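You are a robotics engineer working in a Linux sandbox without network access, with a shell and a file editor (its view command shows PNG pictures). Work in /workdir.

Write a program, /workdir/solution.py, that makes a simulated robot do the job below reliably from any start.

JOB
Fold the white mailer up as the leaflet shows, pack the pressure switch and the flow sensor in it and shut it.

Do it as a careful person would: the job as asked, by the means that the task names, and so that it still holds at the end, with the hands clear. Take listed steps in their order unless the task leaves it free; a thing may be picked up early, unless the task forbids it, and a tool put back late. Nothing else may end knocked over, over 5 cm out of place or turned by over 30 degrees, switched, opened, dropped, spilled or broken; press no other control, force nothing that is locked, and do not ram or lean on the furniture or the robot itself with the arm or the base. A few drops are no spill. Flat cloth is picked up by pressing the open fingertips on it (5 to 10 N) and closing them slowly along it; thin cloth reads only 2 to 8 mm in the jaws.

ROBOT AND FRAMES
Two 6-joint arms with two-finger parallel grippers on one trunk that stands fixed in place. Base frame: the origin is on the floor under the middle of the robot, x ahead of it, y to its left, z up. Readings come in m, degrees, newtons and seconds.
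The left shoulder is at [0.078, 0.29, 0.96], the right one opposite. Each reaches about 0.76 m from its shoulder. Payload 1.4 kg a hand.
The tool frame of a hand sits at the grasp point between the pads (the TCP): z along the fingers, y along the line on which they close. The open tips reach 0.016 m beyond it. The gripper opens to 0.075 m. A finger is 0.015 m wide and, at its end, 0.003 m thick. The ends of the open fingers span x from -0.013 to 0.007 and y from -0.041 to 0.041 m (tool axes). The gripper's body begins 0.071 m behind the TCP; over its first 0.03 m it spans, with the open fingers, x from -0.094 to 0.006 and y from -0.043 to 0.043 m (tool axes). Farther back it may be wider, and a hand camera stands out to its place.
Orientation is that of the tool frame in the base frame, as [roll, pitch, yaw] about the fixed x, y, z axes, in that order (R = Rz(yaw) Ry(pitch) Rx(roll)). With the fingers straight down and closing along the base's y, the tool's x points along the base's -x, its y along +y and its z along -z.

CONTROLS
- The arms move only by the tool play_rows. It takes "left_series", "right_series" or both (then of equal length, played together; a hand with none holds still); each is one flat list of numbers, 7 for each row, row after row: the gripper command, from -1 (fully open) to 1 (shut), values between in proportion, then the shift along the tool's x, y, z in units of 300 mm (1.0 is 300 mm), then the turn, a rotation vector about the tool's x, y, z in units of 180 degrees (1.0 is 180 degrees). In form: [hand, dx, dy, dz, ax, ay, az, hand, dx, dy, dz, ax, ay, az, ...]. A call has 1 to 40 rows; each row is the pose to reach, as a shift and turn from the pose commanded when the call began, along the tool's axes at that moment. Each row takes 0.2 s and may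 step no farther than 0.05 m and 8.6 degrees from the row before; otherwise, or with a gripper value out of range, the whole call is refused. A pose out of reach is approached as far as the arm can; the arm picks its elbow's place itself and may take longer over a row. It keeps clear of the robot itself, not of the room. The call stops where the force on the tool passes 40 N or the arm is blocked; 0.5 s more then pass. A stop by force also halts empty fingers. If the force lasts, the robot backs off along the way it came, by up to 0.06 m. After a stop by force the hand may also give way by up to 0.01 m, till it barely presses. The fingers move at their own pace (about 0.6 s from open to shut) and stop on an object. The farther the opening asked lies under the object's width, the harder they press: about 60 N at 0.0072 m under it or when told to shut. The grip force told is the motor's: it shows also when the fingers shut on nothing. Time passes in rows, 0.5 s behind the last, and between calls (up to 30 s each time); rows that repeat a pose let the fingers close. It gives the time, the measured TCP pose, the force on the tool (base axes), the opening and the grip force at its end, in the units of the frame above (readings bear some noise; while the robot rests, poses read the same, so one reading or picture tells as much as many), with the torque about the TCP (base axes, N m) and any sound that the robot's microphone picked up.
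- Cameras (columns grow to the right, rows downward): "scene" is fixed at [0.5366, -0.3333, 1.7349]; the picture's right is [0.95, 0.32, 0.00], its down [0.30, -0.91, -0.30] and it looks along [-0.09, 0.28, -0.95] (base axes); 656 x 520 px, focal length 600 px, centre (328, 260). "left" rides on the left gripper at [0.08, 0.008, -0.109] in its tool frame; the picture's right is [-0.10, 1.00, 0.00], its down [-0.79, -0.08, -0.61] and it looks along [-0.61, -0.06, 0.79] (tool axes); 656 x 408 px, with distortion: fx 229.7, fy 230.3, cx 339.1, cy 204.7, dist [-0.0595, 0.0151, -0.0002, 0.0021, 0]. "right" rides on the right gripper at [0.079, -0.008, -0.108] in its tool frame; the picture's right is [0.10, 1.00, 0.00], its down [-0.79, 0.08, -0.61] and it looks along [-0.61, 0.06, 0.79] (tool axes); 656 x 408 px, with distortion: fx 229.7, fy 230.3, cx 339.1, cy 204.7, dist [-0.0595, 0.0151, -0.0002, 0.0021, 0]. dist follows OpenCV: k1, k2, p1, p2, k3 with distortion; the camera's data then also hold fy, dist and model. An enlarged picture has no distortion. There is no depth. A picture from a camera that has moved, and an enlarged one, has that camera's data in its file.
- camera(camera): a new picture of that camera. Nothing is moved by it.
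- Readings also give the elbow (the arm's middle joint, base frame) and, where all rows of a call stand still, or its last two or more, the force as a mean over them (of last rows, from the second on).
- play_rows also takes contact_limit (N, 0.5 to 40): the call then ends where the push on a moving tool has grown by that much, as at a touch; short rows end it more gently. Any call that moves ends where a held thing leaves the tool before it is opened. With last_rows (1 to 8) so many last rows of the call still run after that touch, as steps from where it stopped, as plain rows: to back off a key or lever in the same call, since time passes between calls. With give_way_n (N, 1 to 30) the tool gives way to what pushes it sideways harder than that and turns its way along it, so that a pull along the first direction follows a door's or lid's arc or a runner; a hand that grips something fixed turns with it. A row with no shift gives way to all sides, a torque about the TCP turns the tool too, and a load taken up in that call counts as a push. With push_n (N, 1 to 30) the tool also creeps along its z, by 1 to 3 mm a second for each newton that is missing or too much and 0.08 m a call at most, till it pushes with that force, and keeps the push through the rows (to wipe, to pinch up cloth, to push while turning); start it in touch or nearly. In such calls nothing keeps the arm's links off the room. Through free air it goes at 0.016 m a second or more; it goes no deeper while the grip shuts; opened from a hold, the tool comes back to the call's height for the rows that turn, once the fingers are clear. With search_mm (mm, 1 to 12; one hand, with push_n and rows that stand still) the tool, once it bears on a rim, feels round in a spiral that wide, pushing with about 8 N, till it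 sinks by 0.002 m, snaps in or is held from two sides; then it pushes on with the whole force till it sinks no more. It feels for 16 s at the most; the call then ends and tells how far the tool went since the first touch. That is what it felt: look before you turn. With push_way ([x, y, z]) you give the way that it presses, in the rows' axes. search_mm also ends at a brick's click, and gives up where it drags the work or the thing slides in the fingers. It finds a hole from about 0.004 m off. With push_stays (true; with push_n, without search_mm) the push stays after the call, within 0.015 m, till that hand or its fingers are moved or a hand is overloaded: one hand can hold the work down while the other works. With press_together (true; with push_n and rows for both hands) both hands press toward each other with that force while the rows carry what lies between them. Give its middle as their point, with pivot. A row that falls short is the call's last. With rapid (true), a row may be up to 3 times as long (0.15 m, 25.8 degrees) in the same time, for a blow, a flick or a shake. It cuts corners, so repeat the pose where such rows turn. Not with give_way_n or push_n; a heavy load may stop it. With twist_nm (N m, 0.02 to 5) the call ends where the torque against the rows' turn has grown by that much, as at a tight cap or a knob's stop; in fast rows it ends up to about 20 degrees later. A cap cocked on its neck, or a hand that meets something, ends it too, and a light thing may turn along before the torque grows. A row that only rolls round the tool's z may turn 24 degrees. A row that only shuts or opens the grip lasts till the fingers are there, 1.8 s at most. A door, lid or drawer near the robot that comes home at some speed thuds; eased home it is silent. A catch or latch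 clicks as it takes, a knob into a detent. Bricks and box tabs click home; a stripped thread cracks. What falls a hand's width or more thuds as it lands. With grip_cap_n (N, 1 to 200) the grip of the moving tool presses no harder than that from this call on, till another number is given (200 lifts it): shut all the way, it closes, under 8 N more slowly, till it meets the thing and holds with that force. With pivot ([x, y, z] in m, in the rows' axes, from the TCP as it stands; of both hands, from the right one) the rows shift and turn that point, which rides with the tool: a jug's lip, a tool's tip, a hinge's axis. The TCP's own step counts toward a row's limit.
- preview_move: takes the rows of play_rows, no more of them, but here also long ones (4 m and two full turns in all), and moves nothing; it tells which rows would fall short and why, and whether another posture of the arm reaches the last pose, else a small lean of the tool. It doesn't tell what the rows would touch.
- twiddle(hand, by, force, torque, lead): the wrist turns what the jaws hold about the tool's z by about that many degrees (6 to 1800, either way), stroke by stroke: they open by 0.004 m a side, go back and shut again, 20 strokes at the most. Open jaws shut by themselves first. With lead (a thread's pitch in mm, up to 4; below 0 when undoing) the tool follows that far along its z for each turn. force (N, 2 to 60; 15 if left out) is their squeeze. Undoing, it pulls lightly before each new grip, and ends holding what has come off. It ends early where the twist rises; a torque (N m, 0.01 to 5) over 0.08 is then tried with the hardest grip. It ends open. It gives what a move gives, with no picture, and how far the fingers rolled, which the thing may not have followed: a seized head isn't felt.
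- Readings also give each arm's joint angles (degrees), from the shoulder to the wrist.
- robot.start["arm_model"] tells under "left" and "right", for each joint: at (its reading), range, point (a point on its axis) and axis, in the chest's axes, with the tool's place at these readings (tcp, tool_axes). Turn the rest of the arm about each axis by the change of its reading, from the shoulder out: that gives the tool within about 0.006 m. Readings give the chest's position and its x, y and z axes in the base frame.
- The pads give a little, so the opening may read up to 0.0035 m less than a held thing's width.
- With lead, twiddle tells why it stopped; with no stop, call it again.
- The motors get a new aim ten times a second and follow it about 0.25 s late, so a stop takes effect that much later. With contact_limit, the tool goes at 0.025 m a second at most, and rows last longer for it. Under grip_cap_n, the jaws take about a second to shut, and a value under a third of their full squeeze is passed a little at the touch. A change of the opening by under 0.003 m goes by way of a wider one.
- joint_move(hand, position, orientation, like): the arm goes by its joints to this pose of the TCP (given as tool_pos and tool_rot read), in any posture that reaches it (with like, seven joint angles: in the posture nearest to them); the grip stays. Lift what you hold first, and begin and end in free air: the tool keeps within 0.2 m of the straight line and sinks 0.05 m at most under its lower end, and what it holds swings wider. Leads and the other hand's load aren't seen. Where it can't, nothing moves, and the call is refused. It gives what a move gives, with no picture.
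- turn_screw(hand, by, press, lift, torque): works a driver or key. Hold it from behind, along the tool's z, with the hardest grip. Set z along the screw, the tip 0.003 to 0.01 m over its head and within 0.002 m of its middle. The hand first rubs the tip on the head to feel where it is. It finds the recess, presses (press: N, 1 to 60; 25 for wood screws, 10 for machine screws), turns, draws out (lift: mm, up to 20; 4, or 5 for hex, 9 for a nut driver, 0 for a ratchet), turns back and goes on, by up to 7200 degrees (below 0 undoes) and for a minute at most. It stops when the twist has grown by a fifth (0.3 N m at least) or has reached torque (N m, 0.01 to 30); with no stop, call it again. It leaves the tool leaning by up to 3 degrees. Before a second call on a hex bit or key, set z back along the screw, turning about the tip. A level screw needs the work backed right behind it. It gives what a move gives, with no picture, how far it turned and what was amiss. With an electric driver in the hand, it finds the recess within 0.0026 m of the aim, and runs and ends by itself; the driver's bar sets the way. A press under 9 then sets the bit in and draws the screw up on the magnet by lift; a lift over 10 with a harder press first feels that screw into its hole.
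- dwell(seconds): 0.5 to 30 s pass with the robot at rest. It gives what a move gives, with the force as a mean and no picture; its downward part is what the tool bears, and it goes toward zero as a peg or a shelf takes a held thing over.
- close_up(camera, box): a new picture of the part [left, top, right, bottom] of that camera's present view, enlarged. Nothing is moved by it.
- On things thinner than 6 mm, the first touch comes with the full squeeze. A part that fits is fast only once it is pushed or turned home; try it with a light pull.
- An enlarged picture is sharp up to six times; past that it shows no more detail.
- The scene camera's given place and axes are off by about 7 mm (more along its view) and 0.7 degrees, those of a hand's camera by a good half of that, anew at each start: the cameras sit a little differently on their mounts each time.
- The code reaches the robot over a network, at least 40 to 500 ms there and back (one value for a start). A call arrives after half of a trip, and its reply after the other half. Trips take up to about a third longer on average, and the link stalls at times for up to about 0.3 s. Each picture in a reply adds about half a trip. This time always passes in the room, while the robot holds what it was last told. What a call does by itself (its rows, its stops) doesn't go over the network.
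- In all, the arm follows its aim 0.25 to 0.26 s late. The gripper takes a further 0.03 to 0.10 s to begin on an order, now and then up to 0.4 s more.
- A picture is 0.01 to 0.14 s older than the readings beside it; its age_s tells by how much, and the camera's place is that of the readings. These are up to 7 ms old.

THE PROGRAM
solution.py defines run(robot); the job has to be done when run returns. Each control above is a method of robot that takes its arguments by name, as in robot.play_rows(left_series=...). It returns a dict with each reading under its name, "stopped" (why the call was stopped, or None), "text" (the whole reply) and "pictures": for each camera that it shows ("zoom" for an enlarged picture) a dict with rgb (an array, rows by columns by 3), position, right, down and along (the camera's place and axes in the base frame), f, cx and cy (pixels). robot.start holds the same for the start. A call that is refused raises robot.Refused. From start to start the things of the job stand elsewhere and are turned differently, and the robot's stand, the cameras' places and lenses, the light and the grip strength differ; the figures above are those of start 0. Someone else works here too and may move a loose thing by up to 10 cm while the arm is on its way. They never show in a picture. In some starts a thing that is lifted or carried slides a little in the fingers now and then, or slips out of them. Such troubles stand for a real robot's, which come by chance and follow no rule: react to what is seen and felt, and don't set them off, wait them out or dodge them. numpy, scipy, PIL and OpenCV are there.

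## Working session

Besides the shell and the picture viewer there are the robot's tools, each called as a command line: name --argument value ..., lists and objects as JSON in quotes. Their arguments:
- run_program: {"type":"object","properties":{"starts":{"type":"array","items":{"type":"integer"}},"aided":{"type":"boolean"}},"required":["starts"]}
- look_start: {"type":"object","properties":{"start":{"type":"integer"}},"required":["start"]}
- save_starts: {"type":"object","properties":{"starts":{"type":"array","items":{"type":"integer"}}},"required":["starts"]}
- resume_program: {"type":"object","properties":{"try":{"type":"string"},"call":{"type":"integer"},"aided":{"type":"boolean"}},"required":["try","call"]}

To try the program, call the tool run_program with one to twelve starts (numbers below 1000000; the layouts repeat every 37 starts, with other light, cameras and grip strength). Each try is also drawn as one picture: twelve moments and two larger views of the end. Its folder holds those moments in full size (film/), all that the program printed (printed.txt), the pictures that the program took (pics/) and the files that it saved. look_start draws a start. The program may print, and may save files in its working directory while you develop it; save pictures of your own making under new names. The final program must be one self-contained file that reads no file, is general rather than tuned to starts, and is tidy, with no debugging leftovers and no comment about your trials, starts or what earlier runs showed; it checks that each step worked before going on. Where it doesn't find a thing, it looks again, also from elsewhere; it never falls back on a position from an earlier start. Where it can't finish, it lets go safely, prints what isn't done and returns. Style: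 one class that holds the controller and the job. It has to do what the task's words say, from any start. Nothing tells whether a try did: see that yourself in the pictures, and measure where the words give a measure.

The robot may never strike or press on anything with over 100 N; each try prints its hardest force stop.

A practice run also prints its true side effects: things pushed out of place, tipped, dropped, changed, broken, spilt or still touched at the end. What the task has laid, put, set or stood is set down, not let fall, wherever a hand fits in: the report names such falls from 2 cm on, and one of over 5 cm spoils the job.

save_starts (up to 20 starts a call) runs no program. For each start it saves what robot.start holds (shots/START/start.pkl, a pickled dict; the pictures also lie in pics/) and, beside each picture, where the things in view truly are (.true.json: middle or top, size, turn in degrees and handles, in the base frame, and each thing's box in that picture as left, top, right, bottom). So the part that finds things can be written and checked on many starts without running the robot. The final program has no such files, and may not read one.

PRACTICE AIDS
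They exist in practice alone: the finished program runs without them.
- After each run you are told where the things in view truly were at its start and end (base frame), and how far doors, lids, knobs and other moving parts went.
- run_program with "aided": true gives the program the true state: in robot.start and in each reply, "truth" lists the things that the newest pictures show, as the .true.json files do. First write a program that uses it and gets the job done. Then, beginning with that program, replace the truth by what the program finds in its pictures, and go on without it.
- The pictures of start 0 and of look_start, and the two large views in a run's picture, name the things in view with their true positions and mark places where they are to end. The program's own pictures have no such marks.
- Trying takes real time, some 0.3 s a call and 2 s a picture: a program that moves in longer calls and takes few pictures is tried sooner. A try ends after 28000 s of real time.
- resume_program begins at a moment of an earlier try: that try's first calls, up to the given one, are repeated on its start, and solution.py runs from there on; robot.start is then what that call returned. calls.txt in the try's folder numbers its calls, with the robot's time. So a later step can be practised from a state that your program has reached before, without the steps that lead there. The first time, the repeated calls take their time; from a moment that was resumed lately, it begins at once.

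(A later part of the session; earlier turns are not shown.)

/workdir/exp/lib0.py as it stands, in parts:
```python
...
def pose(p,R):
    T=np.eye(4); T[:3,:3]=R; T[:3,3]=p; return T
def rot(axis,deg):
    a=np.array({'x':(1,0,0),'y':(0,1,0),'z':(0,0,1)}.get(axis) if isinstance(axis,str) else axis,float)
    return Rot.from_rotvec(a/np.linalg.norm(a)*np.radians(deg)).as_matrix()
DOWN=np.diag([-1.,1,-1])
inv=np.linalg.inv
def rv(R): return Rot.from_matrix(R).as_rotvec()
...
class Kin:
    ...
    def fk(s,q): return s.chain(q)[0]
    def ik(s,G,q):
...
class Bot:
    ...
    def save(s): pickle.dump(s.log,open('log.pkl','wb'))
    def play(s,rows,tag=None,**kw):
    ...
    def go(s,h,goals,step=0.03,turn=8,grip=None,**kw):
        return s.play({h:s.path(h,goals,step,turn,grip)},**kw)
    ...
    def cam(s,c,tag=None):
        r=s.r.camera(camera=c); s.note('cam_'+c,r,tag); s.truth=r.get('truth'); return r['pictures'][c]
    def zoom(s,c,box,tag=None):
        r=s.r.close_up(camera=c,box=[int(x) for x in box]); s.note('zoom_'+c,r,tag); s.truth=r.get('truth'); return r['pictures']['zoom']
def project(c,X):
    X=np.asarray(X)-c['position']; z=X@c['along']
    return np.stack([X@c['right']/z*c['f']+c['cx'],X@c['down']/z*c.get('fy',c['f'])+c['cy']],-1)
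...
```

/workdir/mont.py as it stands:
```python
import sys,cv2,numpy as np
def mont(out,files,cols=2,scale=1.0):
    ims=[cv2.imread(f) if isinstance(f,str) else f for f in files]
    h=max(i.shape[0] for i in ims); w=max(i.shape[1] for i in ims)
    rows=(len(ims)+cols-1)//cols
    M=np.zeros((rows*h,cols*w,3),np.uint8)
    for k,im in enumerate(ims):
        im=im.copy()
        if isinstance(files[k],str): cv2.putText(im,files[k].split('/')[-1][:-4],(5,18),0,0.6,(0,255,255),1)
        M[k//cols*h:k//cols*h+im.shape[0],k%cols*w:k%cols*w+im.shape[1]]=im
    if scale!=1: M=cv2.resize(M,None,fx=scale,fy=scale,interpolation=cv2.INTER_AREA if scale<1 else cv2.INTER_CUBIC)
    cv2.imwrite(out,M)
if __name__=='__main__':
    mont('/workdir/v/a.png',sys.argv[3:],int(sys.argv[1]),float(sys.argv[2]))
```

View /workdir/v/a.png

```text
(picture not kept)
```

```bash
cd /workdir; python3 -c "
import pickle
L=pickle.load(open('runs/004_start28/log.pkl','rb'))
print(L[1]['reply']['text']); print([k for k in L[1]['reply']])
for l in L[1:]:
    if l['kind']=='rows': print(l['n'],l['reply']['time_s'],l['reply']['right_tool_pos'],l['reply']['right_tool_rot'],l['reply']['text'][:40].split('\n')[0])
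d=pickle.load(open('shots/34/start.pkl','rb')); print(d['left_tool_pos'],d['left_tool_rot'])
"
```

```text
time_s: 2.4
left_tool_pos: [0.2592, 0.0859, 1.0168]
left_tool_rot: [-179.5, 0.1, 179.7]
left_ft_force: [0.9, 0.0, -0.2]
left_wrist_torque: [0.0, 0.01, 0.0]
left_opening: 0.075
left_grip_force: 0.0
left_joint angles: [41.2, 11.6, 0.0, 83.4, 84.6, 89.7, 40.9]
left_elbow: [0.1151, 0.2521, 1.2189]
right_tool_pos: [0.4138, -0.4022, 0.996]
right_tool_rot: [-179.6, 0.6, -167.4]
right_ft_force: [-3.5, 0.9, -1.9]
right_wrist_torque: [-0.02, 0.01, -0.03]
right_opening: 0.0
right_grip_force: 39.6
right_joint angles: [-13.1, 31.3, 0.0, 60.7, 87.2, 90.0, -25.7]
right_elbow: [0.213, -0.336, 1.1862]
right hand out of reach, approached as far as the arm can: row 9 (row 9: joint 4 at its end (1 is at the shoulder); short by 0.018 m and 1.0 degrees)
right joints allow a turn about the tool's z of: [150.0, -90.0]
chest position: [-0.0001, -0.0001, 0.9601]
chest axes: [[1.0, 0.0, 0.0], [0.0, 1.0, 0.0], [0.0, 0.0, 1.0]]
['stopped', 'text', 'time_s', 'left_tool_pos', 'left_tool_rot', 'left_ft_force', 'left_wrist_torque', 'left_opening', 'left_grip_force', 'left_joint angles', 'left_elbow', 'right_tool_pos', 'right_tool_rot', 'right_ft_force', 'right_wrist_torque', 'right_opening', 'right_grip_force', 'right_joint angles', 'right_elbow', 'right hand out of reach, approached as far as the arm can', "right joints allow a turn about the tool's z of", 'chest position', 'chest axes', 'truth']
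1 2.4 [0.4138, -0.4022, 0.996] [-179.6, 0.6, -167.4] time_s: 2.4
2 3.1 [0.4139, -0.4022, 0.996] [-179.6, 0.7, -167.4] time_s: 3.1
5 5.0 [0.4137, -0.404, 0.9954] [-179.9, 0.0, -122.3] time_s: 5.0
6 5.8 [0.4136, -0.404, 0.9954] [-179.9, 0.0, -122.3] time_s: 5.8
9 7.7 [0.4145, -0.4026, 0.9957] [179.9, 0.0, -77.1] time_s: 7.7
10 8.4 [0.4145, -0.4026, 0.9956] [179.9, 0.0, -77.1] time_s: 8.4
13 9.6 [0.4136, -0.4026, 0.9952] [180.0, -0.1, -76.9] time_s: 9.6
14 10.3 [0.4136, -0.4026, 0.9952] [180.0, -0.1, -76.9] time_s: 10.3
17 15.6 [0.4148, -0.4025, 0.9958] [180.0, -0.1, 103.5] time_s: 15.6
18 16.4 [0.4144, -0.4029, 0.9957] [179.8, 0.0, 103.3] time_s: 16.4
21 17.5 [0.4149, -0.4035, 0.9966] [179.7, 0.0, 103.3] time_s: 17.5
22 18.2 [0.4149, -0.4035, 0.9966] [179.7, 0.0, 103.3] time_s: 18.2
25 20.1 [0.4142, -0.4035, 0.995] [179.7, 0.8, 147.6] time_s: 20.1
26 20.9 [0.4142, -0.4031, 0.9951] [179.7, 0.8, 147.7] time_s: 20.9
[0.314, 0.1174, 0.9528] [179.9, 0.4, 179.7]
```

```bash
cd /workdir && cat > exp/box0.py <<'EOF'
def _sym(h): return h+[(-u,v) for u,v in h[::-1] if u]
THICK=0.003
def _panels():
    P={}
    P['base']=(None,None,None,_sym([(83.3,-51.5),(83.3,51.5)]))
    P['front']=('base',(0,-51.5),(-1,0),_sym([(0,-95.6),(5.5,-97),(9.3,-101),(10.9,-106.6),(80,-106.6),(80,-51.5)]))
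    P['back']=('base',(0,51.5),(1,0),_sym([(80,51.5),(80,106.6)]))
    P['lid']=('back',(0,106.6),(1,0),_sym([(72.1,106.6),(72.1,206.1)]))
    P['tuck']=('lid',(0,206.1),(1,0),_sym([(67,206.1),(67,235),(65.5,242.3),(61.3,248.5),(55,252.7),(48,254.2)]))
    ear=[(80,54.7),(123,54.7),(126.8,58.8),(126.8,88.6),(102,103.2),(80,104.8)]
    for n,s in (('r',1),('l',-1)):
        m=lambda pts:[(s*u,v) for u,v in pts][::s]
        P['fear_'+n]=('front',(s*80,0),(0,-s),m([(u,-v) for u,v in ear[::-1]]))
        P['bear_'+n]=('back',(s*80,0),(0,-s),m(ear))
        P['outer_'+n]=('base',(s*83.3,0),(0,-s),m([(83.3,-51.5),(88,-53.1),(138.4,-53.1),(138.4,53.1),(88,53.1),(83.3,51.5)]))
        P['top_'+n]=('outer_'+n,(s*138.4,0),(0,-s),m([(138.4,-49),(145.1,-48.7),(145.1,48.7),(138.4,49)]))
        P['inner_'+n]=('top_'+n,(s*145.1,0),(0,-s),m([(145.1,-48.7),(197.3,-45.8),(197.3,-9.8),(200.3,-7.8),(200.3,7.8),(197.3,9.8),(197.3,45.8),(145.1,48.7)]))
        P['wing_'+n]=('lid',(s*72.1,0),(0,-s),m([(72.1,108.8),(79,110),(87,114),(95,120.5),(103,129.5),(110,139.5),(117.3,151.3),(117.3,183.3),(72.1,199)]))
    return {k:(p,None if h is None else np.r_[h,0]/1e3,None if a is None else np.r_[a,0.],np.c_[np.array(o),np.zeros(len(o))]/1e3) for k,(p,h,a,o) in P.items()}
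PANELS=_panels()
TRUE={'front':'front wall','back':'back wall','lid':'lid','tuck':'tuck flap'}
for _n,_s in (('r','right'),('l','left')):
    TRUE.update({'fear_'+_n:_s+' front ear','bear_'+_n:_s+' back ear','outer_'+_n:_s+' outer wall','top_'+_n:_s+' wall top','inner_'+_n:_s+' inner wall','wing_'+_n:_s+' lid wing'})
def frames(B,ang):
    F={}
    for k,(p,h,a,o) in PANELS.items():
        if p is None: F[k]=B
        else:
            R=Rot.from_rotvec(a*np.radians(ang.get(k,0))).as_matrix(); F[k]=F[p]@pose(h-R@h,R)
    return F
def tf(T,X): return np.asarray(X)@T[:3,:3].T+T[:3,3]
def true_state(truth):
    th={t['name']:t for t in truth}
    ang={k:th['white mailer '+n]['now'] for k,n in TRUE.items() if 'white mailer '+n in th}
    m=th.get('white mailer')
    if m is None: return None,ang,th
    return pose(np.r_[m['centre'][:2],0.7415 if m['centre'][2]<0.7425 else m['centre'][2]],rot('z',m['yaw'])),ang,th
def true_flat(truth):
    B,ang,th=true_state(truth)
    piv={'back':(0,51.5),'front':(0,-51.5),'lid':(0,106.6),'tuck':(0,206.1)}; cen={'back':(0,79.1),'front':(0,-78.6),'lid':(0,156.4),'tuck':(0,230)}
    for n,s in (('r',1),('l',-1)):
        for k,a,c in (('bear_',(80,79.8),(102.4,77.6)),('fear_',(80,-79.8),(102.4,-77.6)),('outer_',(83.3,0),(110.9,0)),('top_',(138.4,0),(141.7,0)),('inner_',(145.1,0),(172,0)),('wing_',(72.1,154.9),(92,157))):
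            piv[k+n]=(s*a[0],a[1]); cen[k+n]=(s*c[0],c[1])
    A=[(0,0)]; X=[B[:2,3]]
    for k in ang:
        t=th['white mailer '+TRUE[k]]; A+=[piv[k],cen[k]]; X+=[t['pivot'][:2],t['centre'][:2]]
    A=np.array(A)/1e3@[1,1j]; X=np.array(X)@[1,1j]
    a=np.angle(np.sum((X-X.mean())*np.conj(A-A.mean()))); c=X.mean()-A.mean()*np.exp(1j*a)
    return pose([c.real,c.imag,0.7415],rot('z',np.degrees(a)))
EOF
cat >> exp/lib0.py <<'EOF'
def jpath(b,h,q1,grip=None):
    K=b.kin[h]; q0,e=K.ik(b.cmd[h],b.q(h)); n=1
    while True:
        Ts=[K.fk(q0+(np.asarray(q1)-q0)*i/n) for i in range(n+1)]
        m=max(max(np.linalg.norm(A[:3,3]-B[:3,3])/0.045,np.degrees(np.linalg.norm(rv(A[:3,:3].T@B[:3,:3])))/8.3) for A,B in zip(Ts,Ts[1:]))
        if m<=1: break
        n=max(n+1,int(n*m))
    return [(T,b.grip[h] if grip is None else grip) for T in Ts[1:]]
PARK={'left':[-25,-15,125,60,90,0],'right':[-25,-15,125,60,90,0]}
SEED=[30,30,100,50,90,0]
EOF
cat > exp/e2.py <<'EOF'
def run(robot):
    b=Bot(robot); sc=robot.start['pictures']['scene']; t0=time.time()
    B=true_flat(robot.start['truth']); rng=np.random.default_rng(1)
    pts=tf(B,np.vstack([p[3] for p in PANELS.values()]))
    try:
        b.play({h:jpath(b,h,PARK[h]) for h in PARK})
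        b.cam('scene','flat')
        c=project(sc,pts); b.zoom('scene',[*(c.min(0)-10),*(c.max(0)+10)],'flat')
        for h in PARK:
            K=b.kin[h]; n=0
            while n<16:
                tilt=rng.uniform(0,50); az=rng.uniform(0,360)
                T=pose(tf(B,[rng.uniform(-.15,.15),rng.uniform(-.1,.15),rng.uniform(.05,.13)]),rot([np.cos(az),np.sin(az),0],tilt)@rot('z',rng.uniform(-180,180))@DOWN)
                q,e=K.ik(T,SEED)
                if e>1e-4 or min((q-K.range[:,0]).min(),(K.range[:,1]-q).min())<8: continue
                X=tf(inv(T),pts)-[.08,0,-.109]; z=X@[-.61,0,.79]; x=X[:,1]/z*230; y=X@[-.79,0,-.61]/z*230
                if ((z>0)&(abs(x)<310)&(y>-195)&(y<195)&((y<-20)|(abs(x)>160))).mean()<0.5: continue
                body=tf(T,[[.1,0,-.12],[-.1,0,-.2],[0,0,-.22]])
                if body[:,0].min()<0.23 or body[:,2].min()<0.78: continue
                rows=jpath(b,h,q,grip=0.075 if n%4 else 0.0)
                if min(min(r[0][2,3],tf(r[0],[.1,0,-.12])[2]) for r in rows)<0.785: continue
                r=b.play({h:rows}); n+=1
                for k in r:
                    if 'reach' in k: print(k,r[k])
                b.cam(h,'cal')
            b.go(h,pose(b.cmd[h][:3,3]+[0,0,.06],b.cmd[h][:3,:3]))
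            b.play({h:jpath(b,h,PARK[h])})
        print(time.time()-t0)
    finally: b.save()
EOF
cat exp/lib0.py exp/box0.py exp/e2.py > solution.py
```

```text
(no output)
```

run_program --starts '[14,26]' --aided true

```text
start 14: the program ran to its end; ended at 109 s after 71 calls; force stops 0; side effects: none; picture: runs/005_start14/film.png
truly, at the start (base frame, m): white mailer middle [0.365, 0.002, 0.741], turned -73.0 degrees; pressure switch middle [0.685, -0.111, 0.754], turned -123.0 degrees; white mailer inside top [0.369, 0.003, 0.743], turned -73.0 degrees; flow sensor middle [0.755, -0.166, 0.754], turned -133.0 degrees; white mailer left front ear middle [0.26, 0.076, 0.741], turned to -0.0 degrees (shut 90.0, open 0.0); white mailer left outer wall middle [0.332, 0.108, 0.741], turned to -0.0 degrees (shut 90.0, open 0.0); white mailer left wall top middle [0.323, 0.137, 0.741], turned to -0.0 degrees (shut 90.0, open 0.0); white mailer left inner wall middle [0.314, 0.166, 0.741], turned to -0.0 degrees (shut 90.0, open 0.0); white mailer front wall middle [0.29, -0.022, 0.741], turned to 0.0 degrees (shut 90.0, open 0.0); white mailer left back ear middle [0.408, 0.123, 0.741], turned to 0.0 degrees (shut 90.0, open 0.0); white mailer back wall middle [0.441, 0.025, 0.741], turned to -0.0 degrees (shut 90.0, open 0.0); white mailer right front ear middle [0.322, -0.119, 0.741], turned to -0.0 degrees (shut 90.0, open 0.0); white mailer left lid wing middle [0.487, 0.136, 0.741], turned to 0.0 degrees (shut 90.0, open 0.0); white mailer right outer wall middle [0.398, -0.104, 0.741], turned to -0.0 degrees (shut 90.0, open 0.0); white mailer lid middle [0.514, 0.048, 0.741], turned to -0.0 degrees (shut 90.0, open 0.0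); white mailer right back ear middle [0.47, -0.073, 0.741], turned to 0.0 degrees (shut 90.0, open 0.0)
truly, at the end (base frame, m): white mailer middle [0.365, 0.002, 0.741], turned -73.0 degrees; pressure switch middle [0.685, -0.111, 0.754], turned -123.0 degrees; white mailer inside top [0.369, 0.003, 0.743], turned -73.0 degrees; flow sensor middle [0.755, -0.166, 0.754], turned -133.0 degrees; white mailer left inner wall middle [0.314, 0.166, 0.741], turned to -0.0 degrees (shut 90.0, open 0.0); white mailer left wall top middle [0.323, 0.137, 0.741], turned to -0.0 degrees (shut 90.0, open 0.0); white mailer right front ear middle [0.322, -0.119, 0.741], turned to -0.0 degrees (shut 90.0, open 0.0); white mailer right inner wall middle [0.416, -0.162, 0.741], turned to -0.0 degrees (shut 90.0, open 0.0); white mailer left outer wall middle [0.332, 0.108, 0.741], turned to -0.0 degrees (shut 90.0, open 0.0); white mailer right wall top middle [0.407, -0.134, 0.741], turned to -0.0 degrees (shut 90.0, open 0.0); white mailer left front ear middle [0.26, 0.076, 0.741], turned to -0.0 degrees (shut 90.0, open 0.0); white mailer left back ear middle [0.408, 0.123, 0.741], turned to 0.0 degrees (shut 90.0, open 0.0); white mailer right outer wall middle [0.398, -0.104, 0.741], turned to -0.0 degrees (shut 90.0, open 0.0); mailer leaflet middle [0.615, 0.336, 0.873], turned -38.0 degrees; white mailer left lid wing middle [0.487, 0.136, 0.741], turned to 0.0 degrees (shut 90.0, open 0.0); white mailer front wall middle [0.29, -0.022, 0.741], turned to 0.0 degrees (shut 90.0, open 0.0)
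truly, parts that move: white mailer left front ear turns from 90 (shut) to 0 (open) degrees: -0 at the start, -0 to -0 on the way, -0 at the end; white mailer left outer wall turns from 90 (shut) to 0 (open) degrees: -0 at the start, -0 to -0 on the way, -0 at the end; white mailer left wall top turns from 90 (shut) to 0 (open) degrees: -0 at the start, -0 to -0 on the way, -0 at the end; white mailer left inner wall turns from 90 (shut) to 0 (open) degrees: -0 at the start, -0 to -0 on the way, -0 at the end; white mailer front wall turns from 90 (shut) to 0 (open) degrees: 0 at the start, 0 to 0 on the way, 0 at the end; white mailer left back ear turns from 90 (shut) to 0 (open) degrees: 0 at the start, 0 to 0 on the way, 0 at the end; white mailer back wall turns from 90 (shut) to 0 (open) degrees: -0 at the start, -0 to -0 on the way, -0 at the end; white mailer right front ear turns from 90 (shut) to 0 (open) degrees: -0 at the start, -0 to -0 on the way, -0 at the end
164.46281099319458

start 26: the program ran to its end; ended at 118 s after 71 calls; force stops 0; side effects: none; picture: runs/005_start26/film.png
truly, at the start (base frame, m): white mailer middle [0.357, 0.033, 0.741], turned -69.0 degrees; pressure switch middle [0.706, -0.106, 0.754], turned -177.0 degrees; white mailer inside top [0.361, 0.035, 0.743], turned -69.0 degrees; flow sensor middle [0.703, -0.196, 0.754], turned 173.0 degrees; white mailer left back ear middle [0.392, 0.157, 0.741], turned to 0.0 degrees (shut 90.0, open 0.0); white mailer left outer wall middle [0.317, 0.137, 0.741], turned to -0.0 degrees (shut 90.0, open 0.0); white mailer left wall top middle [0.305, 0.165, 0.741], turned to -0.0 degrees (shut 90.0, open 0.0); white mailer left inner wall middle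 [0.295, 0.193, 0.741], turned to -0.0 degrees (shut 90.0, open 0.0); white mailer right inner wall middle [0.42, -0.127, 0.741], turned to -0.0 degrees (shut 90.0, open 0.0); white mailer right front ear middle [0.322, -0.09, 0.741], turned to -0.0 degrees (shut 90.0, open 0.0); white mailer right wall top middle [0.409, -0.099, 0.741], turned to -0.0 degrees (shut 90.0, open 0.0); white mailer right outer wall middle [0.398, -0.07, 0.741], turned to -0.0 degrees (shut 90.0, open 0.0); white mailer left lid wing middle [0.47, 0.176, 0.741], turned to 0.0 degrees (shut 90.0, open 0.0); white mailer back wall middle [0.431, 0.062, 0.741], turned to -0.0 degrees (shut 90.0, open 0.0); white mailer left front ear middle [0.248, 0.1, 0.741], turned to -0.0 degrees (shut 90.0, open 0.0); white mailer lid middle [0.503, 0.091, 0.741], turned to -0.0 degrees (shut 90.0, open 0.0)
truly, at the end (base frame, m): white mailer middle [0.357, 0.033, 0.741], turned -69.0 degrees; pressure switch middle [0.706, -0.106, 0.754], turned -177.0 degrees; white mailer inside top [0.361, 0.035, 0.743], turned -69.0 degrees; flow sensor middle [0.703, -0.196, 0.754], turned 173.0 degrees; white mailer left inner wall middle [0.295, 0.193, 0.741], turned to -0.0 degrees (shut 90.0, open 0.0); white mailer left wall top middle [0.305, 0.165, 0.741], turned to -0.0 degrees (shut 90.0, open 0.0); white mailer left outer wall middle [0.317, 0.137, 0.741], turned to -0.0 degrees (shut 90.0, open 0.0); white mailer left back ear middle [0.392, 0.157, 0.741], turned to 0.0 degrees (shut 90.0, open 0.0); white mailer left front ear middle [0.248, 0.1, 0.741], turned to -0.0 degrees (shut 90.0, open 0.0); white mailer left lid wing middle [0.47, 0.176, 0.741], turned to 0.0 degrees (shut 90.0, open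 0.0); white mailer right front ear middle [0.322, -0.09, 0.741], turned to -0.0 degrees (shut 90.0, open 0.0); white mailer right inner wall middle [0.42, -0.127, 0.741], turned to -0.0 degrees (shut 90.0, open 0.0); white mailer right wall top middle [0.409, -0.099, 0.741], turned to -0.0 degrees (shut 90.0, open 0.0); mailer leaflet middle [0.62, 0.303, 0.873], turned -44.0 degrees; white mailer right outer wall middle [0.398, -0.07, 0.741], turned to -0.0 degrees (shut 90.0, open 0.0); white mailer back wall middle [0.431, 0.062, 0.741], turned to -0.0 degrees (shut 90.0, open 0.0)
truly, parts that move: white mailer left back ear turns from 90 (shut) to 0 (open) degrees: 0 at the start, 0 to 0 on the way, 0 at the end; white mailer left outer wall turns from 90 (shut) to 0 (open) degrees: -0 at the start, -0 to -0 on the way, -0 at the end; white mailer left wall top turns from 90 (shut) to 0 (open) degrees: -0 at the start, -0 to -0 on the way, -0 at the end; white mailer left inner wall turns from 90 (shut) to 0 (open) degrees: -0 at the start, -0 to -0 on the way, -0 at the end; white mailer right inner wall turns from 90 (shut) to 0 (open) degrees: -0 at the start, -0 to -0 on the way, -0 at the end; white mailer right front ear turns from 90 (shut) to 0 (open) degrees: -0 at the start, -0 to -0 on the way, -0 at the end; white mailer right wall top turns from 90 (shut) to 0 (open) degrees: -0 at the start, -0 to -0 on the way, -0 at the end; white mailer right outer wall turns from 90 (shut) to 0 (open) degrees: -0 at the start, -0 to -0 on the way, -0 at the end
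172.2985258102417
```

```bash
cd /workdir; ls runs; R=$(ls -d runs/*start14 | tail -1); python3 mont.py 3 0.8 $(ls $R/pics/*left.png | sed -n 2,10p)
```

```text
003_start34
004_start28
005_start14
005_start26
```

View /workdir/v/a.png

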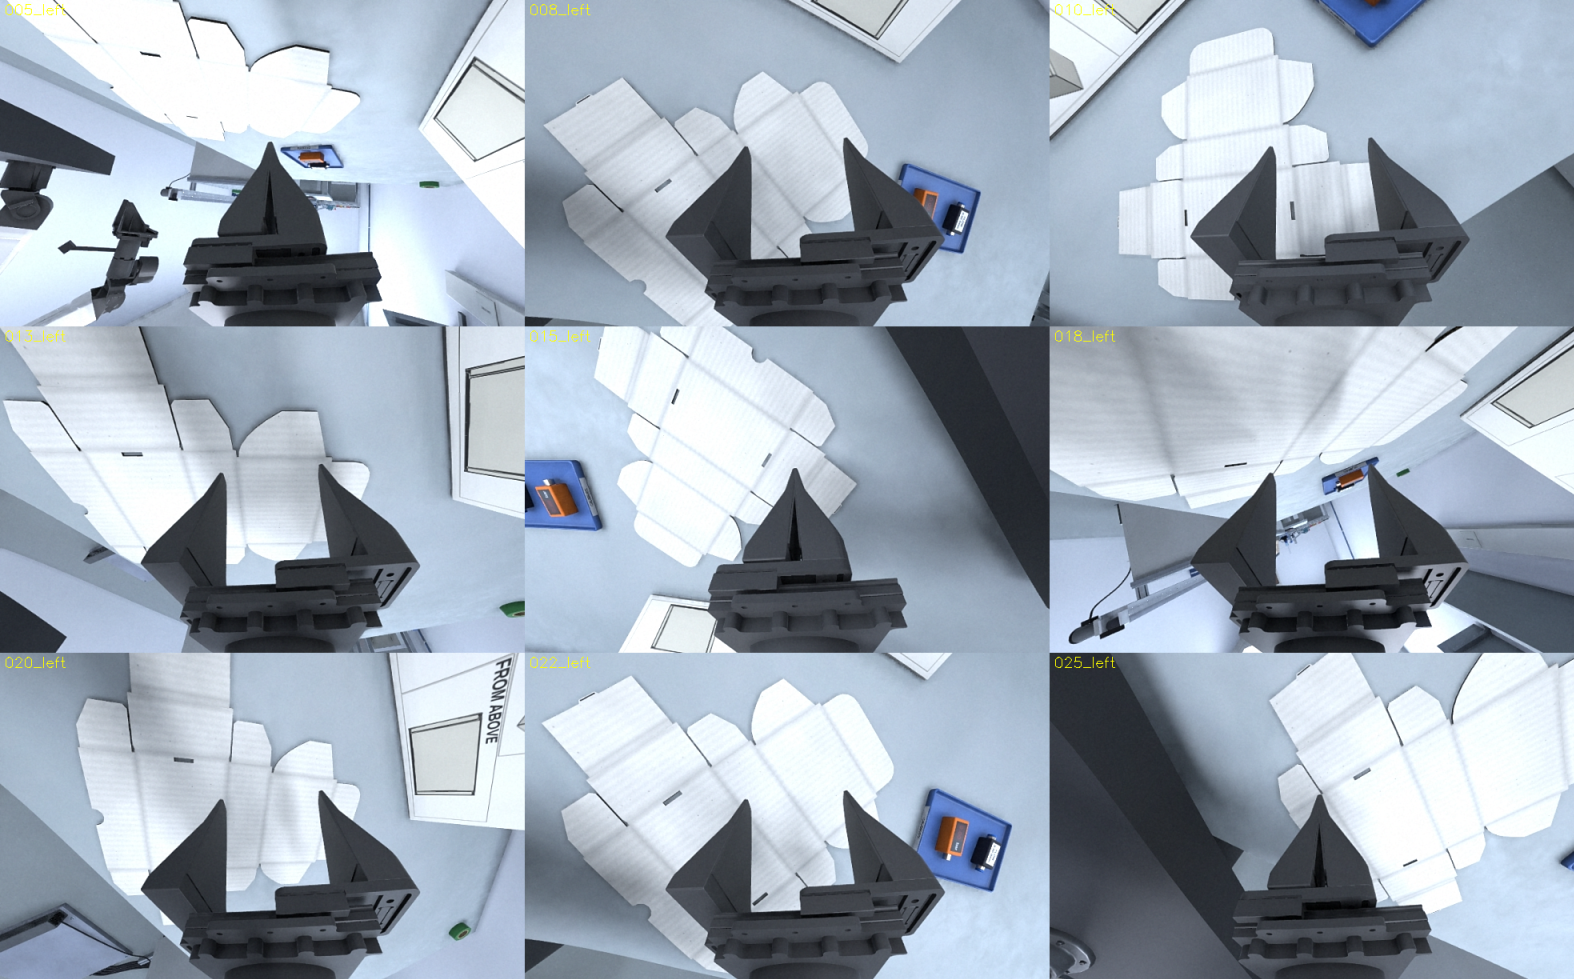

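```bash
cd /workdir && cat > exp/vis0.py <<'EOF'
from scipy.ndimage import map_coordinates
def cam_pose(c): 
    return pose(c['position'],Rot.from_matrix(np.array([c['right'],c['down'],c['along']]).T).as_matrix())
def pix(c,X):
    z=np.maximum(X[...,2],1e-3); x=X[...,0]/z; y=X[...,1]/z
    if 'dist' in c:
        k1,k2,p1,p2,k3=c['dist']; r=np.minimum(x*x+y*y,6); g=1+r*(k1+r*(k2+r*k3))
        x,y=x*g+2*p1*x*y+p2*(r+2*x*x),y*g+p1*(r+2*y*y)+2*p2*x*y
    return np.stack([x*c['f']+c['cx']-.5,y*c.get('fy',c['f'])+c['cy']-.5],-1)
def flat_outline(step=0.003):
    P=[];N=[]
    polys=[(p[3][:,:2]*1e3).astype('f4') for p in PANELS.values()]
    for k,(p,h,a,o) in PANELS.items():
        for A,Bq in zip(o,np.roll(o,-1,0)):
            L=np.linalg.norm(Bq-A); d=(Bq-A)/L; n=np.array([d[1],-d[0],0]); m=max(1,int(round(L/step)))
            for i in range(m):
                x=A+d*L*(i+.5)/m
                if any(cv2.pointPolygonTest(g,tuple(float(v) for v in (x+n*e)[:2]*1e3),False)>0 for g in polys for e in (0.0005,0.005)): continue
                if abs(x[0])>0.196 and abs(x[1])<0.011: continue
                P.append(x+[0,0,THICK/2]); N.append(n)
    return np.array(P),np.array(N)
FLAT=flat_outline()
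def dT(x): return pose(x[:3],Rot.from_rotvec(x[3:6]).as_matrix())
def fit_flat(c,M,ranges=(28,20,14,9,6,4,3,3)):
    g=cv2.cvtColor(c['rgb'],cv2.COLOR_RGB2GRAY).astype('f4'); H,W=g.shape
    dark=cv2.dilate(cv2.morphologyEx((g<0.42*np.percentile(g,85)).astype('u1'),cv2.MORPH_OPEN,np.ones((7,7))),np.ones((9,9)))
    lg=np.log(cv2.GaussianBlur(g,(0,0),0.8)+20)
    P,N=FLAT; Tn=np.cross(N,[0,0,1])
    for R in ranges:
        X=tf(M,P); p=pix(c,X); t=pix(c,tf(M,P+Tn*1e-4))-p; n=np.c_[t[:,1],-t[:,0]]; n/=np.linalg.norm(n,axis=1)[:,None]+1e-12
        n*=np.sign(((pix(c,tf(M,P+N*1e-4))-p)*n).sum(1))[:,None]
        s=np.arange(-R-1,R+1.01,0.5); S=p[:,None]+s[:,None]*n[:,None]
        v=map_coordinates(lg,[S[...,1],S[...,0]],order=1,cval=np.nan); bad=map_coordinates(dark,[S[...,1],S[...,0]],order=0,cval=1)
        d=np.nan_to_num(v[:,:-2]-v[:,2:])*(1-bad[:,1:-1]); sc=np.minimum(d,0.05)+0.05*d; sc=sc*np.exp(-0.5*(s[1:-1]/R)**2)
        pk=(d[:,1:-1]>=d[:,:-2])&(d[:,1:-1]>d[:,2:])&(d[:,:-2]>0)&(d[:,2:]>0)
        j=np.argmax(sc[:,1:-1]*pk,1)+1; i=np.arange(len(P)); a,b_,e=d[i,j-1],d[i,j],d[i,j+1]
        ok=(b_>0.015)&pk[i,j-1]&(X[:,2]>0.02)
        off=s[j+1]+0.25*(a-e)/np.minimum(a-2*b_+e,-1e-9); tg=(p+off[:,None]*n)[ok]; nn=n[ok]
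        res=lambda M:((pix(c,tf(M,P[ok]))-tg)*nn).sum(1)
        for it in range(5):
            r=res(M); J=np.stack([(res(dT(np.eye(6)[k]*1e-5)@M)-r)/1e-5 for k in range(6)],1)
            w=1/(1+(r/(R/6))**2)**2/(R/6)**2
            A=J.T@(J*w[:,None])
            M=dT(-np.linalg.solve(A+np.diag([1e6]*3+[1e3]*3)*(1 if R>10 else 0.01),J.T@(w*r)))@M
    r=res(M); vis=(X[:,2]>0.02)&(bad.max(1)==0)
    return M,A,(np.abs(r)<1).sum(),vis.sum(),np.sqrt(np.mean(r[np.abs(r)<1]**2))
EOF
cat > ana.py <<'EOF'
import glob,json,sys
for f in ('lib0','box0','vis0'): exec(open(f'/workdir/exp/{f}.py').read())
from mont import mont
def load(run):
    L=pickle.load(open(run+'/log.pkl','rb'))
    fs=[f for f in sorted(glob.glob(run+'/pics/*.png'),key=lambda f:int(f.split('/')[-1].split('_')[0])) if '/000_' not in f]
    cams=[l for l in L if l['kind'][:3] in('cam','zoo')]
    for l,f in zip(cams,fs[len(fs)-len(cams):]):
        c={k:np.array(v) if isinstance(v,list) else v for k,v in json.load(open(f[:-4]+'.json')).items()}; c['rgb']=cv2.imread(f)[:,:,::-1].copy(); l['pic']=c; l['file']=f
    return L
def meas(r,h): return pose(r[h+'_tool_pos'],Rot.from_euler('xyz',r[h+'_tool_rot'],degrees=True).as_matrix())
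def joints(r,h): return np.array(r[h+'_joint angles'])[[0,1,3,4,5,6]]
EOF
cat > cal1.py <<'EOF'
from ana import *
out={}
for run in sys.argv[1:]:
    L=load(run); B=true_flat(L[0]['reply']['truth']); ims=[]
    for l in L:
        if l.get('tag')!='cal': continue
        h=l['kind'][4:]; c=l['pic']; C=cam_pose(c); T=meas(l['last'],h); K=Kin(L[0]['reply']['arm_model'][h],np.array([0,0,.96]))
        M,A,n,nv,rms=fit_flat(c,inv(C)@B)
        Ct=B@inv(M); Tt=Ct@inv(C)@T; q=joints(l['last'],h); qc,_=K.ik(l['cmd'][h],q)
        print(h[0],n,nv,'%.2f'%rms,'q',q,'tcp',(Tt[:3,3]-T[:3,3])*1e3,'rot',np.degrees(rv(Tt[:3,:3]@T[:3,:3].T)),'dq',q-qc,'fk %.1f'%np.linalg.norm((K.fk(q)-T)[:3,3]*1e3))
        out.setdefault((run,h),dict(m=L[0]['reply']['arm_model'][h],d=[]))['d'].append(dict(q=K.ik(T,q)[0],qc=qc,T=T,C=C,Ct=Ct,A=A,n=n,nv=nv,B=B))
pickle.dump(out,open('v/cal.pkl','wb'))
EOF
python3 cal1.py runs/005_start14 runs/005_start26 | head -40
```

```text
l 386 408 0.27 q [  8.8  29.  102.   29.1  53.5 -42.6] tcp [ 0.2 -2.9 -0. ] rot [ 0.9 -0.2  0. ] dq [-0.1 -0.3  0.   0.3  0.4  0.2] fk 0.4
l 333 326 0.25 q [ 44.5  61.6  50.6  70.5 125.4 -54.7] tcp [ 0.4 -0.8 -3.9] rot [ 0.3 -0.5  0.2] dq [-0.  -0.1 -0.2  0.1 -0.3  0.3] fk 0.3
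l 370 369 0.27 q [  61.1   68.5   48.8   55.4  132.1 -107.9] tcp [-0.9  1.8 -4.5] rot [ 0.3 -0.8 -0.1] dq [ 0.  -0.  -0.2  0.3 -0.5  0.3] fk 0.4
l 308 308 0.34 q [ 26.9  55.9  61.9  61.6  90.1 -39.3] tcp [ 0.5 -0.9 -3.1] rot [ 0.8 -0.5 -0. ] dq [-0.1  0.4 -0.5  0.   0.3 -0.1] fk 0.5
l 380 366 0.26 q [ 18.8  16.4 119.7  45.8  67.6  74.6] tcp [-0.1 -0.2 -2.3] rot [ 0.6 -0.5 -0. ] dq [-0.1 -0.2  0.3  0.   0.3 -0.4] fk 0.2
l 256 254 0.27 q [ 48.9  30.4 120.4 -12.5 111.5  -1.6] tcp [ 1.2  0.9 -0.7] rot [ 0.8 -0.3  0.1] dq [-0.1 -0.3  0.1  0.4 -0.4  0.3] fk 0.5
l 337 327 0.27 q [ 38.7  56.5  52.6  78.8 106.4 -18. ] tcp [ 1.4 -2.1 -3.5] rot [ 0.4 -0.7  0.2] dq [ 0.2 -0.4  0.5 -0.2  0.3  0.4] fk 0.6
l 352 350 0.29 q [ 50.3  68.8  42.2  77.1 124.7 -47. ] tcp [ 0.6 -0.7 -4.4] rot [ 0.2 -0.8  0.2] dq [-0.   0.5 -0.8  0.4 -0.4  0.4] fk 0.4
l 294 286 0.28 q [ 53.   33.3  96.7  60.4  97.9 -46.6] tcp [ 1.3 -1.5 -3.9] rot [ 0.7 -1.1  0.3] dq [ 0.1  0.5 -0.4  0.3  0.6  0. ] fk 0.4
l 304 293 0.32 q [ 37.5  50.9  56.9  79.4  99.2 101.1] tcp [ 0.4 -0.3 -3.9] rot [ 0.  -0.6  0. ] dq [ 0.  -0.2  0.3 -0.4 -0.1 -0.1] fk 0.4
l 341 351 0.29 q [ 11.5  41.7  98.2  24.5  45.9 -36.8] tcp [-0.2 -3.1 -0.7] rot [ 0.9 -0.2 -0.1] dq [-0.1  0.   0.1  0.1  0.4  0.2] fk 0.5
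l 313 308 0.27 q [ 32.8  23.8 104.8  26.1  71.    9.9] tcp [ 0.3 -1.9 -2.4] rot [ 1.1 -0.2  0. ] dq [-0.2  0.3 -0.2 -0.2 -0.4 -0.2] fk 0.2
l 394 387 0.25 q [ 47.7  24.9 106.8  48.  100.1 -60. ] tcp [ 0.5 -1.3 -2.2] rot [ 0.6 -0.8  0.3] dq [ 0.  -0.1  0.1 -0.2 -0.4  0.3] fk 0.4
l 273 272 0.27 q [  48.3   27.9   94.8   54.9   88.6 -100.4] tcp [-0.   0.6 -3.2] rot [ 0.6 -0.8  0.3] dq [-0.  -0.3  0.4 -0.5  0.3  0.3] fk 0.4
l 282 278 0.25 q [ 34.1  24.1 131.9 -17.7  70.1 -18.6] tcp [-0.  -1.  -1.2] rot [ 1.  -0.4  0.1] dq [ 0.  -0.   0.2 -0.1  0.3 -0.4] fk 0.3
l 263 267 0.27 q [ 31.   32.1 101.9  55.   72.9 -98.1] tcp [-0.1 -2.7 -1.7] rot [ 0.6 -1.1 -0. ] dq [ 0.1 -0.2  0.2 -0.4 -0.4  0.7] fk 0.6
r 269 274 0.25 q [ 37.7  42.6  72.9  50.5  69.  -60.3] tcp [ 6.5 -8.4 -3.4] rot [-2.6  2.1  1.4] dq [-0.  -0.3  0.6 -0.5  0.3  0.5] fk 0.6
r 349 341 0.29 q [ 24.3  31.8 105.5  43.5  85.9  19.8] tcp [ 1.2 -7.7  2.6] rot [-1.   2.5  1.2] dq [ 0.1  0.3 -0.3  0.3 -0.3 -0.5] fk 0.4
r 305 310 0.24 q [ 47.   60.9  43.5  70.9 106.9 -82. ] tcp [ 6.5 -6.4 -4. ] rot [-3.   2.6  0.9] dq [-0.  -0.3  0.5 -0.5 -0.2  0.5] fk 0.5
r 338 345 0.29 q [ 33.8   5.3 142.1   7.   66.2 -74.6] tcp [ 4.2 -6.8 -3.4] rot [-2.4  1.7  1.2] dq [ 0.   0.2  0.2 -0.4  0.3 -0.5] fk 0.5
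r 384 383 0.25 q [ 37.4  26.9 104.1  34.   94.5 -10.2] tcp [  3.9 -11.8  -1.5] rot [-2.3  2.4  1.1] dq [-0.  -0.3  0.7 -0.8 -0.2 -0.3] fk 0.3
r 341 340 0.33 q [19.9 46.6 82.3 70.5 57.  70.5] tcp [ 3.2 -6.5  3.1] rot [-0.3  1.6  0.8] dq [ 0.1 -0.2  0.2 -0.3  0.4 -0.6] fk 0.3
r 359 368 0.30 q [ 14.   38.5 103.8  11.4  47.2 -38.6] tcp [ 2.8 -5.9 -4. ] rot [-1.2  2.1  1. ] dq [0.1 0.1 0.2 0.1 0.5 0.2] fk 0.4
r 378 370 0.28 q [ 51.6  13.5 122.2  31.5  90.5 -46.4] tcp [ 6.9 -9.6 -1.7] rot [-3.1  1.8  1.2] dq [ 0.1 -0.3  0.3 -0.4 -0.1  0.3] fk 0.3
r 408 408 0.27 q [ 38.3  27.   98.9  51.6  92.1 -95.3] tcp [ 4.  -3.8 -1.1] rot [-2.2  2.3  1. ] dq [-0.   0.1 -0.   0.1 -0.3  0.5] fk 0.4
r 320 322 0.33 q [ 35.8  28.9 115.7   4.   68.2 -18.7] tcp [  4.7 -11.   -5.5] rot [-2.6  1.7  1.3] dq [ 0.  -0.1 -0.2  0.5  0.1 -0.5] fk 0.7
r 318 317 0.31 q [ 30.5  37.1  91.8  24.5  70.1 -21. ] tcp [  4.3 -10.8  -4.6] rot [-2.2  2.1  1.1] dq [-0.1 -0.2  0.4 -0.3 -0.4  0. ] fk 0.3
r 337 322 0.28 q [ 28.7  18.2 127.9 -12.2  76.  -42.1] tcp [ 3.1 -7.1 -7. ] rot [-2.6  2.2  1.2] dq [-0.1  0.2 -0.3  0.6 -0.3  0. ] fk 0.4
r 292 288 0.24 q [15.  49.9 69.1 46.9 58.4 -8.7] tcp [ 1.8 -7.4 -1.2] rot [-1.1  2.2  1.1] dq [ 0.  -0.1 -0.1  0.1  0.5 -0.3] fk 0.4
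r 339 334 0.27 q [ 35.   48.9  65.7  69.8  80.8 -72.4] tcp [ 6.2 -6.2 -0.9] rot [-1.9  2.3  1. ] dq [-0.   0.   0.3 -0.2 -0.1  0.1] fk 0.4
r 384 384 0.27 q [ 20.5  39.8  80.2  64.9  58.5 -52.2] tcp [ 5.9 -6.   0.2] rot [-1.   1.9  0.9] dq [ 0.1 -0.1  0.3 -0.1  0.4 -0.5] fk 0.1
r 269 262 0.28 q [ 52.8  50.7  76.4  74.1 122.9 -86. ] tcp [ 8.6 -2.8 -2.2] rot [-3.1  2.5  0.3] dq [-0.  -0.1  0.4 -0.3 -0.4  0.2] fk 0.4
l 406 418 0.24 q [  3.3  25.4 107.6  31.   51.9 -48.9] tcp [-5.4  2.6  0.4] rot [-0.8  2.   2. ] dq [-0.3 -0.1  0.3 -0.   0.5  0.2] fk 0.3
l 324 317 0.26 q [  29.4   34.6   88.4   65.5   71.2 -104.7] tcp [ 0.5  6.1 -2.5] rot [0.8 0.2 3.4] dq [-0.1 -0.2  0.2 -0.3  0.   0.2] fk 0.4
l 334 321 0.30 q [ 23.4  47.5  77.2  54.8  89.5 -43.1] tcp [-6.   4.  -1.5] rot [-0.3  0.5  3.1] dq [-0.1 -0.2  0.2 -0.  -0.3 -0.4] fk 0.3
l 347 339 0.24 q [ 14.6  12.7 124.6  46.5  67.9  70.1] tcp [-2.2 -3.   3.9] rot [-0.4  0.7  3.1] dq [-0.1 -0.   0.1  0.2  0.4 -0.4] fk 0.3
l 388 385 0.28 q [ 19.6  15.  117.3  48.6  59.3 -51.2] tcp [-4.1  4.9  0.1] rot [0.6 1.4 2.8] dq [-0.2  0.3 -0.3  0.2  0.3  0.2] fk 0.3
l 274 285 0.29 q [ 46.3  25.9 129.1 -17.6 109.8  -4.3] tcp [-6.   4.3 -4.6] rot [-1.8  1.4  1.4] dq [-0.  -0.1  0.4 -0.2 -0.3 -0.2] fk 0.4
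l 320 319 0.24 q [ 35.3  12.  117.7  51.8  88.1 -89.1] tcp [-1.1  5.5 -0.5] rot [ 0.2 -0.2  3.3] dq [-0.  -0.1  0.2 -0.2  0.3  0.5] fk 0.4
l 311 306 0.32 q [38.7 57.  57.  75.7 79.1 23.3] tcp [-5.3  2.2 -1.8] rot [0.4 0.2 3.4] dq [ 0.  -0.6  0.8 -0.5  0.2 -0.5] fk 0.2Exception ignored on flushing sys.stdout:
BrokenPipeError: [Errno 32] Broken pipe
```

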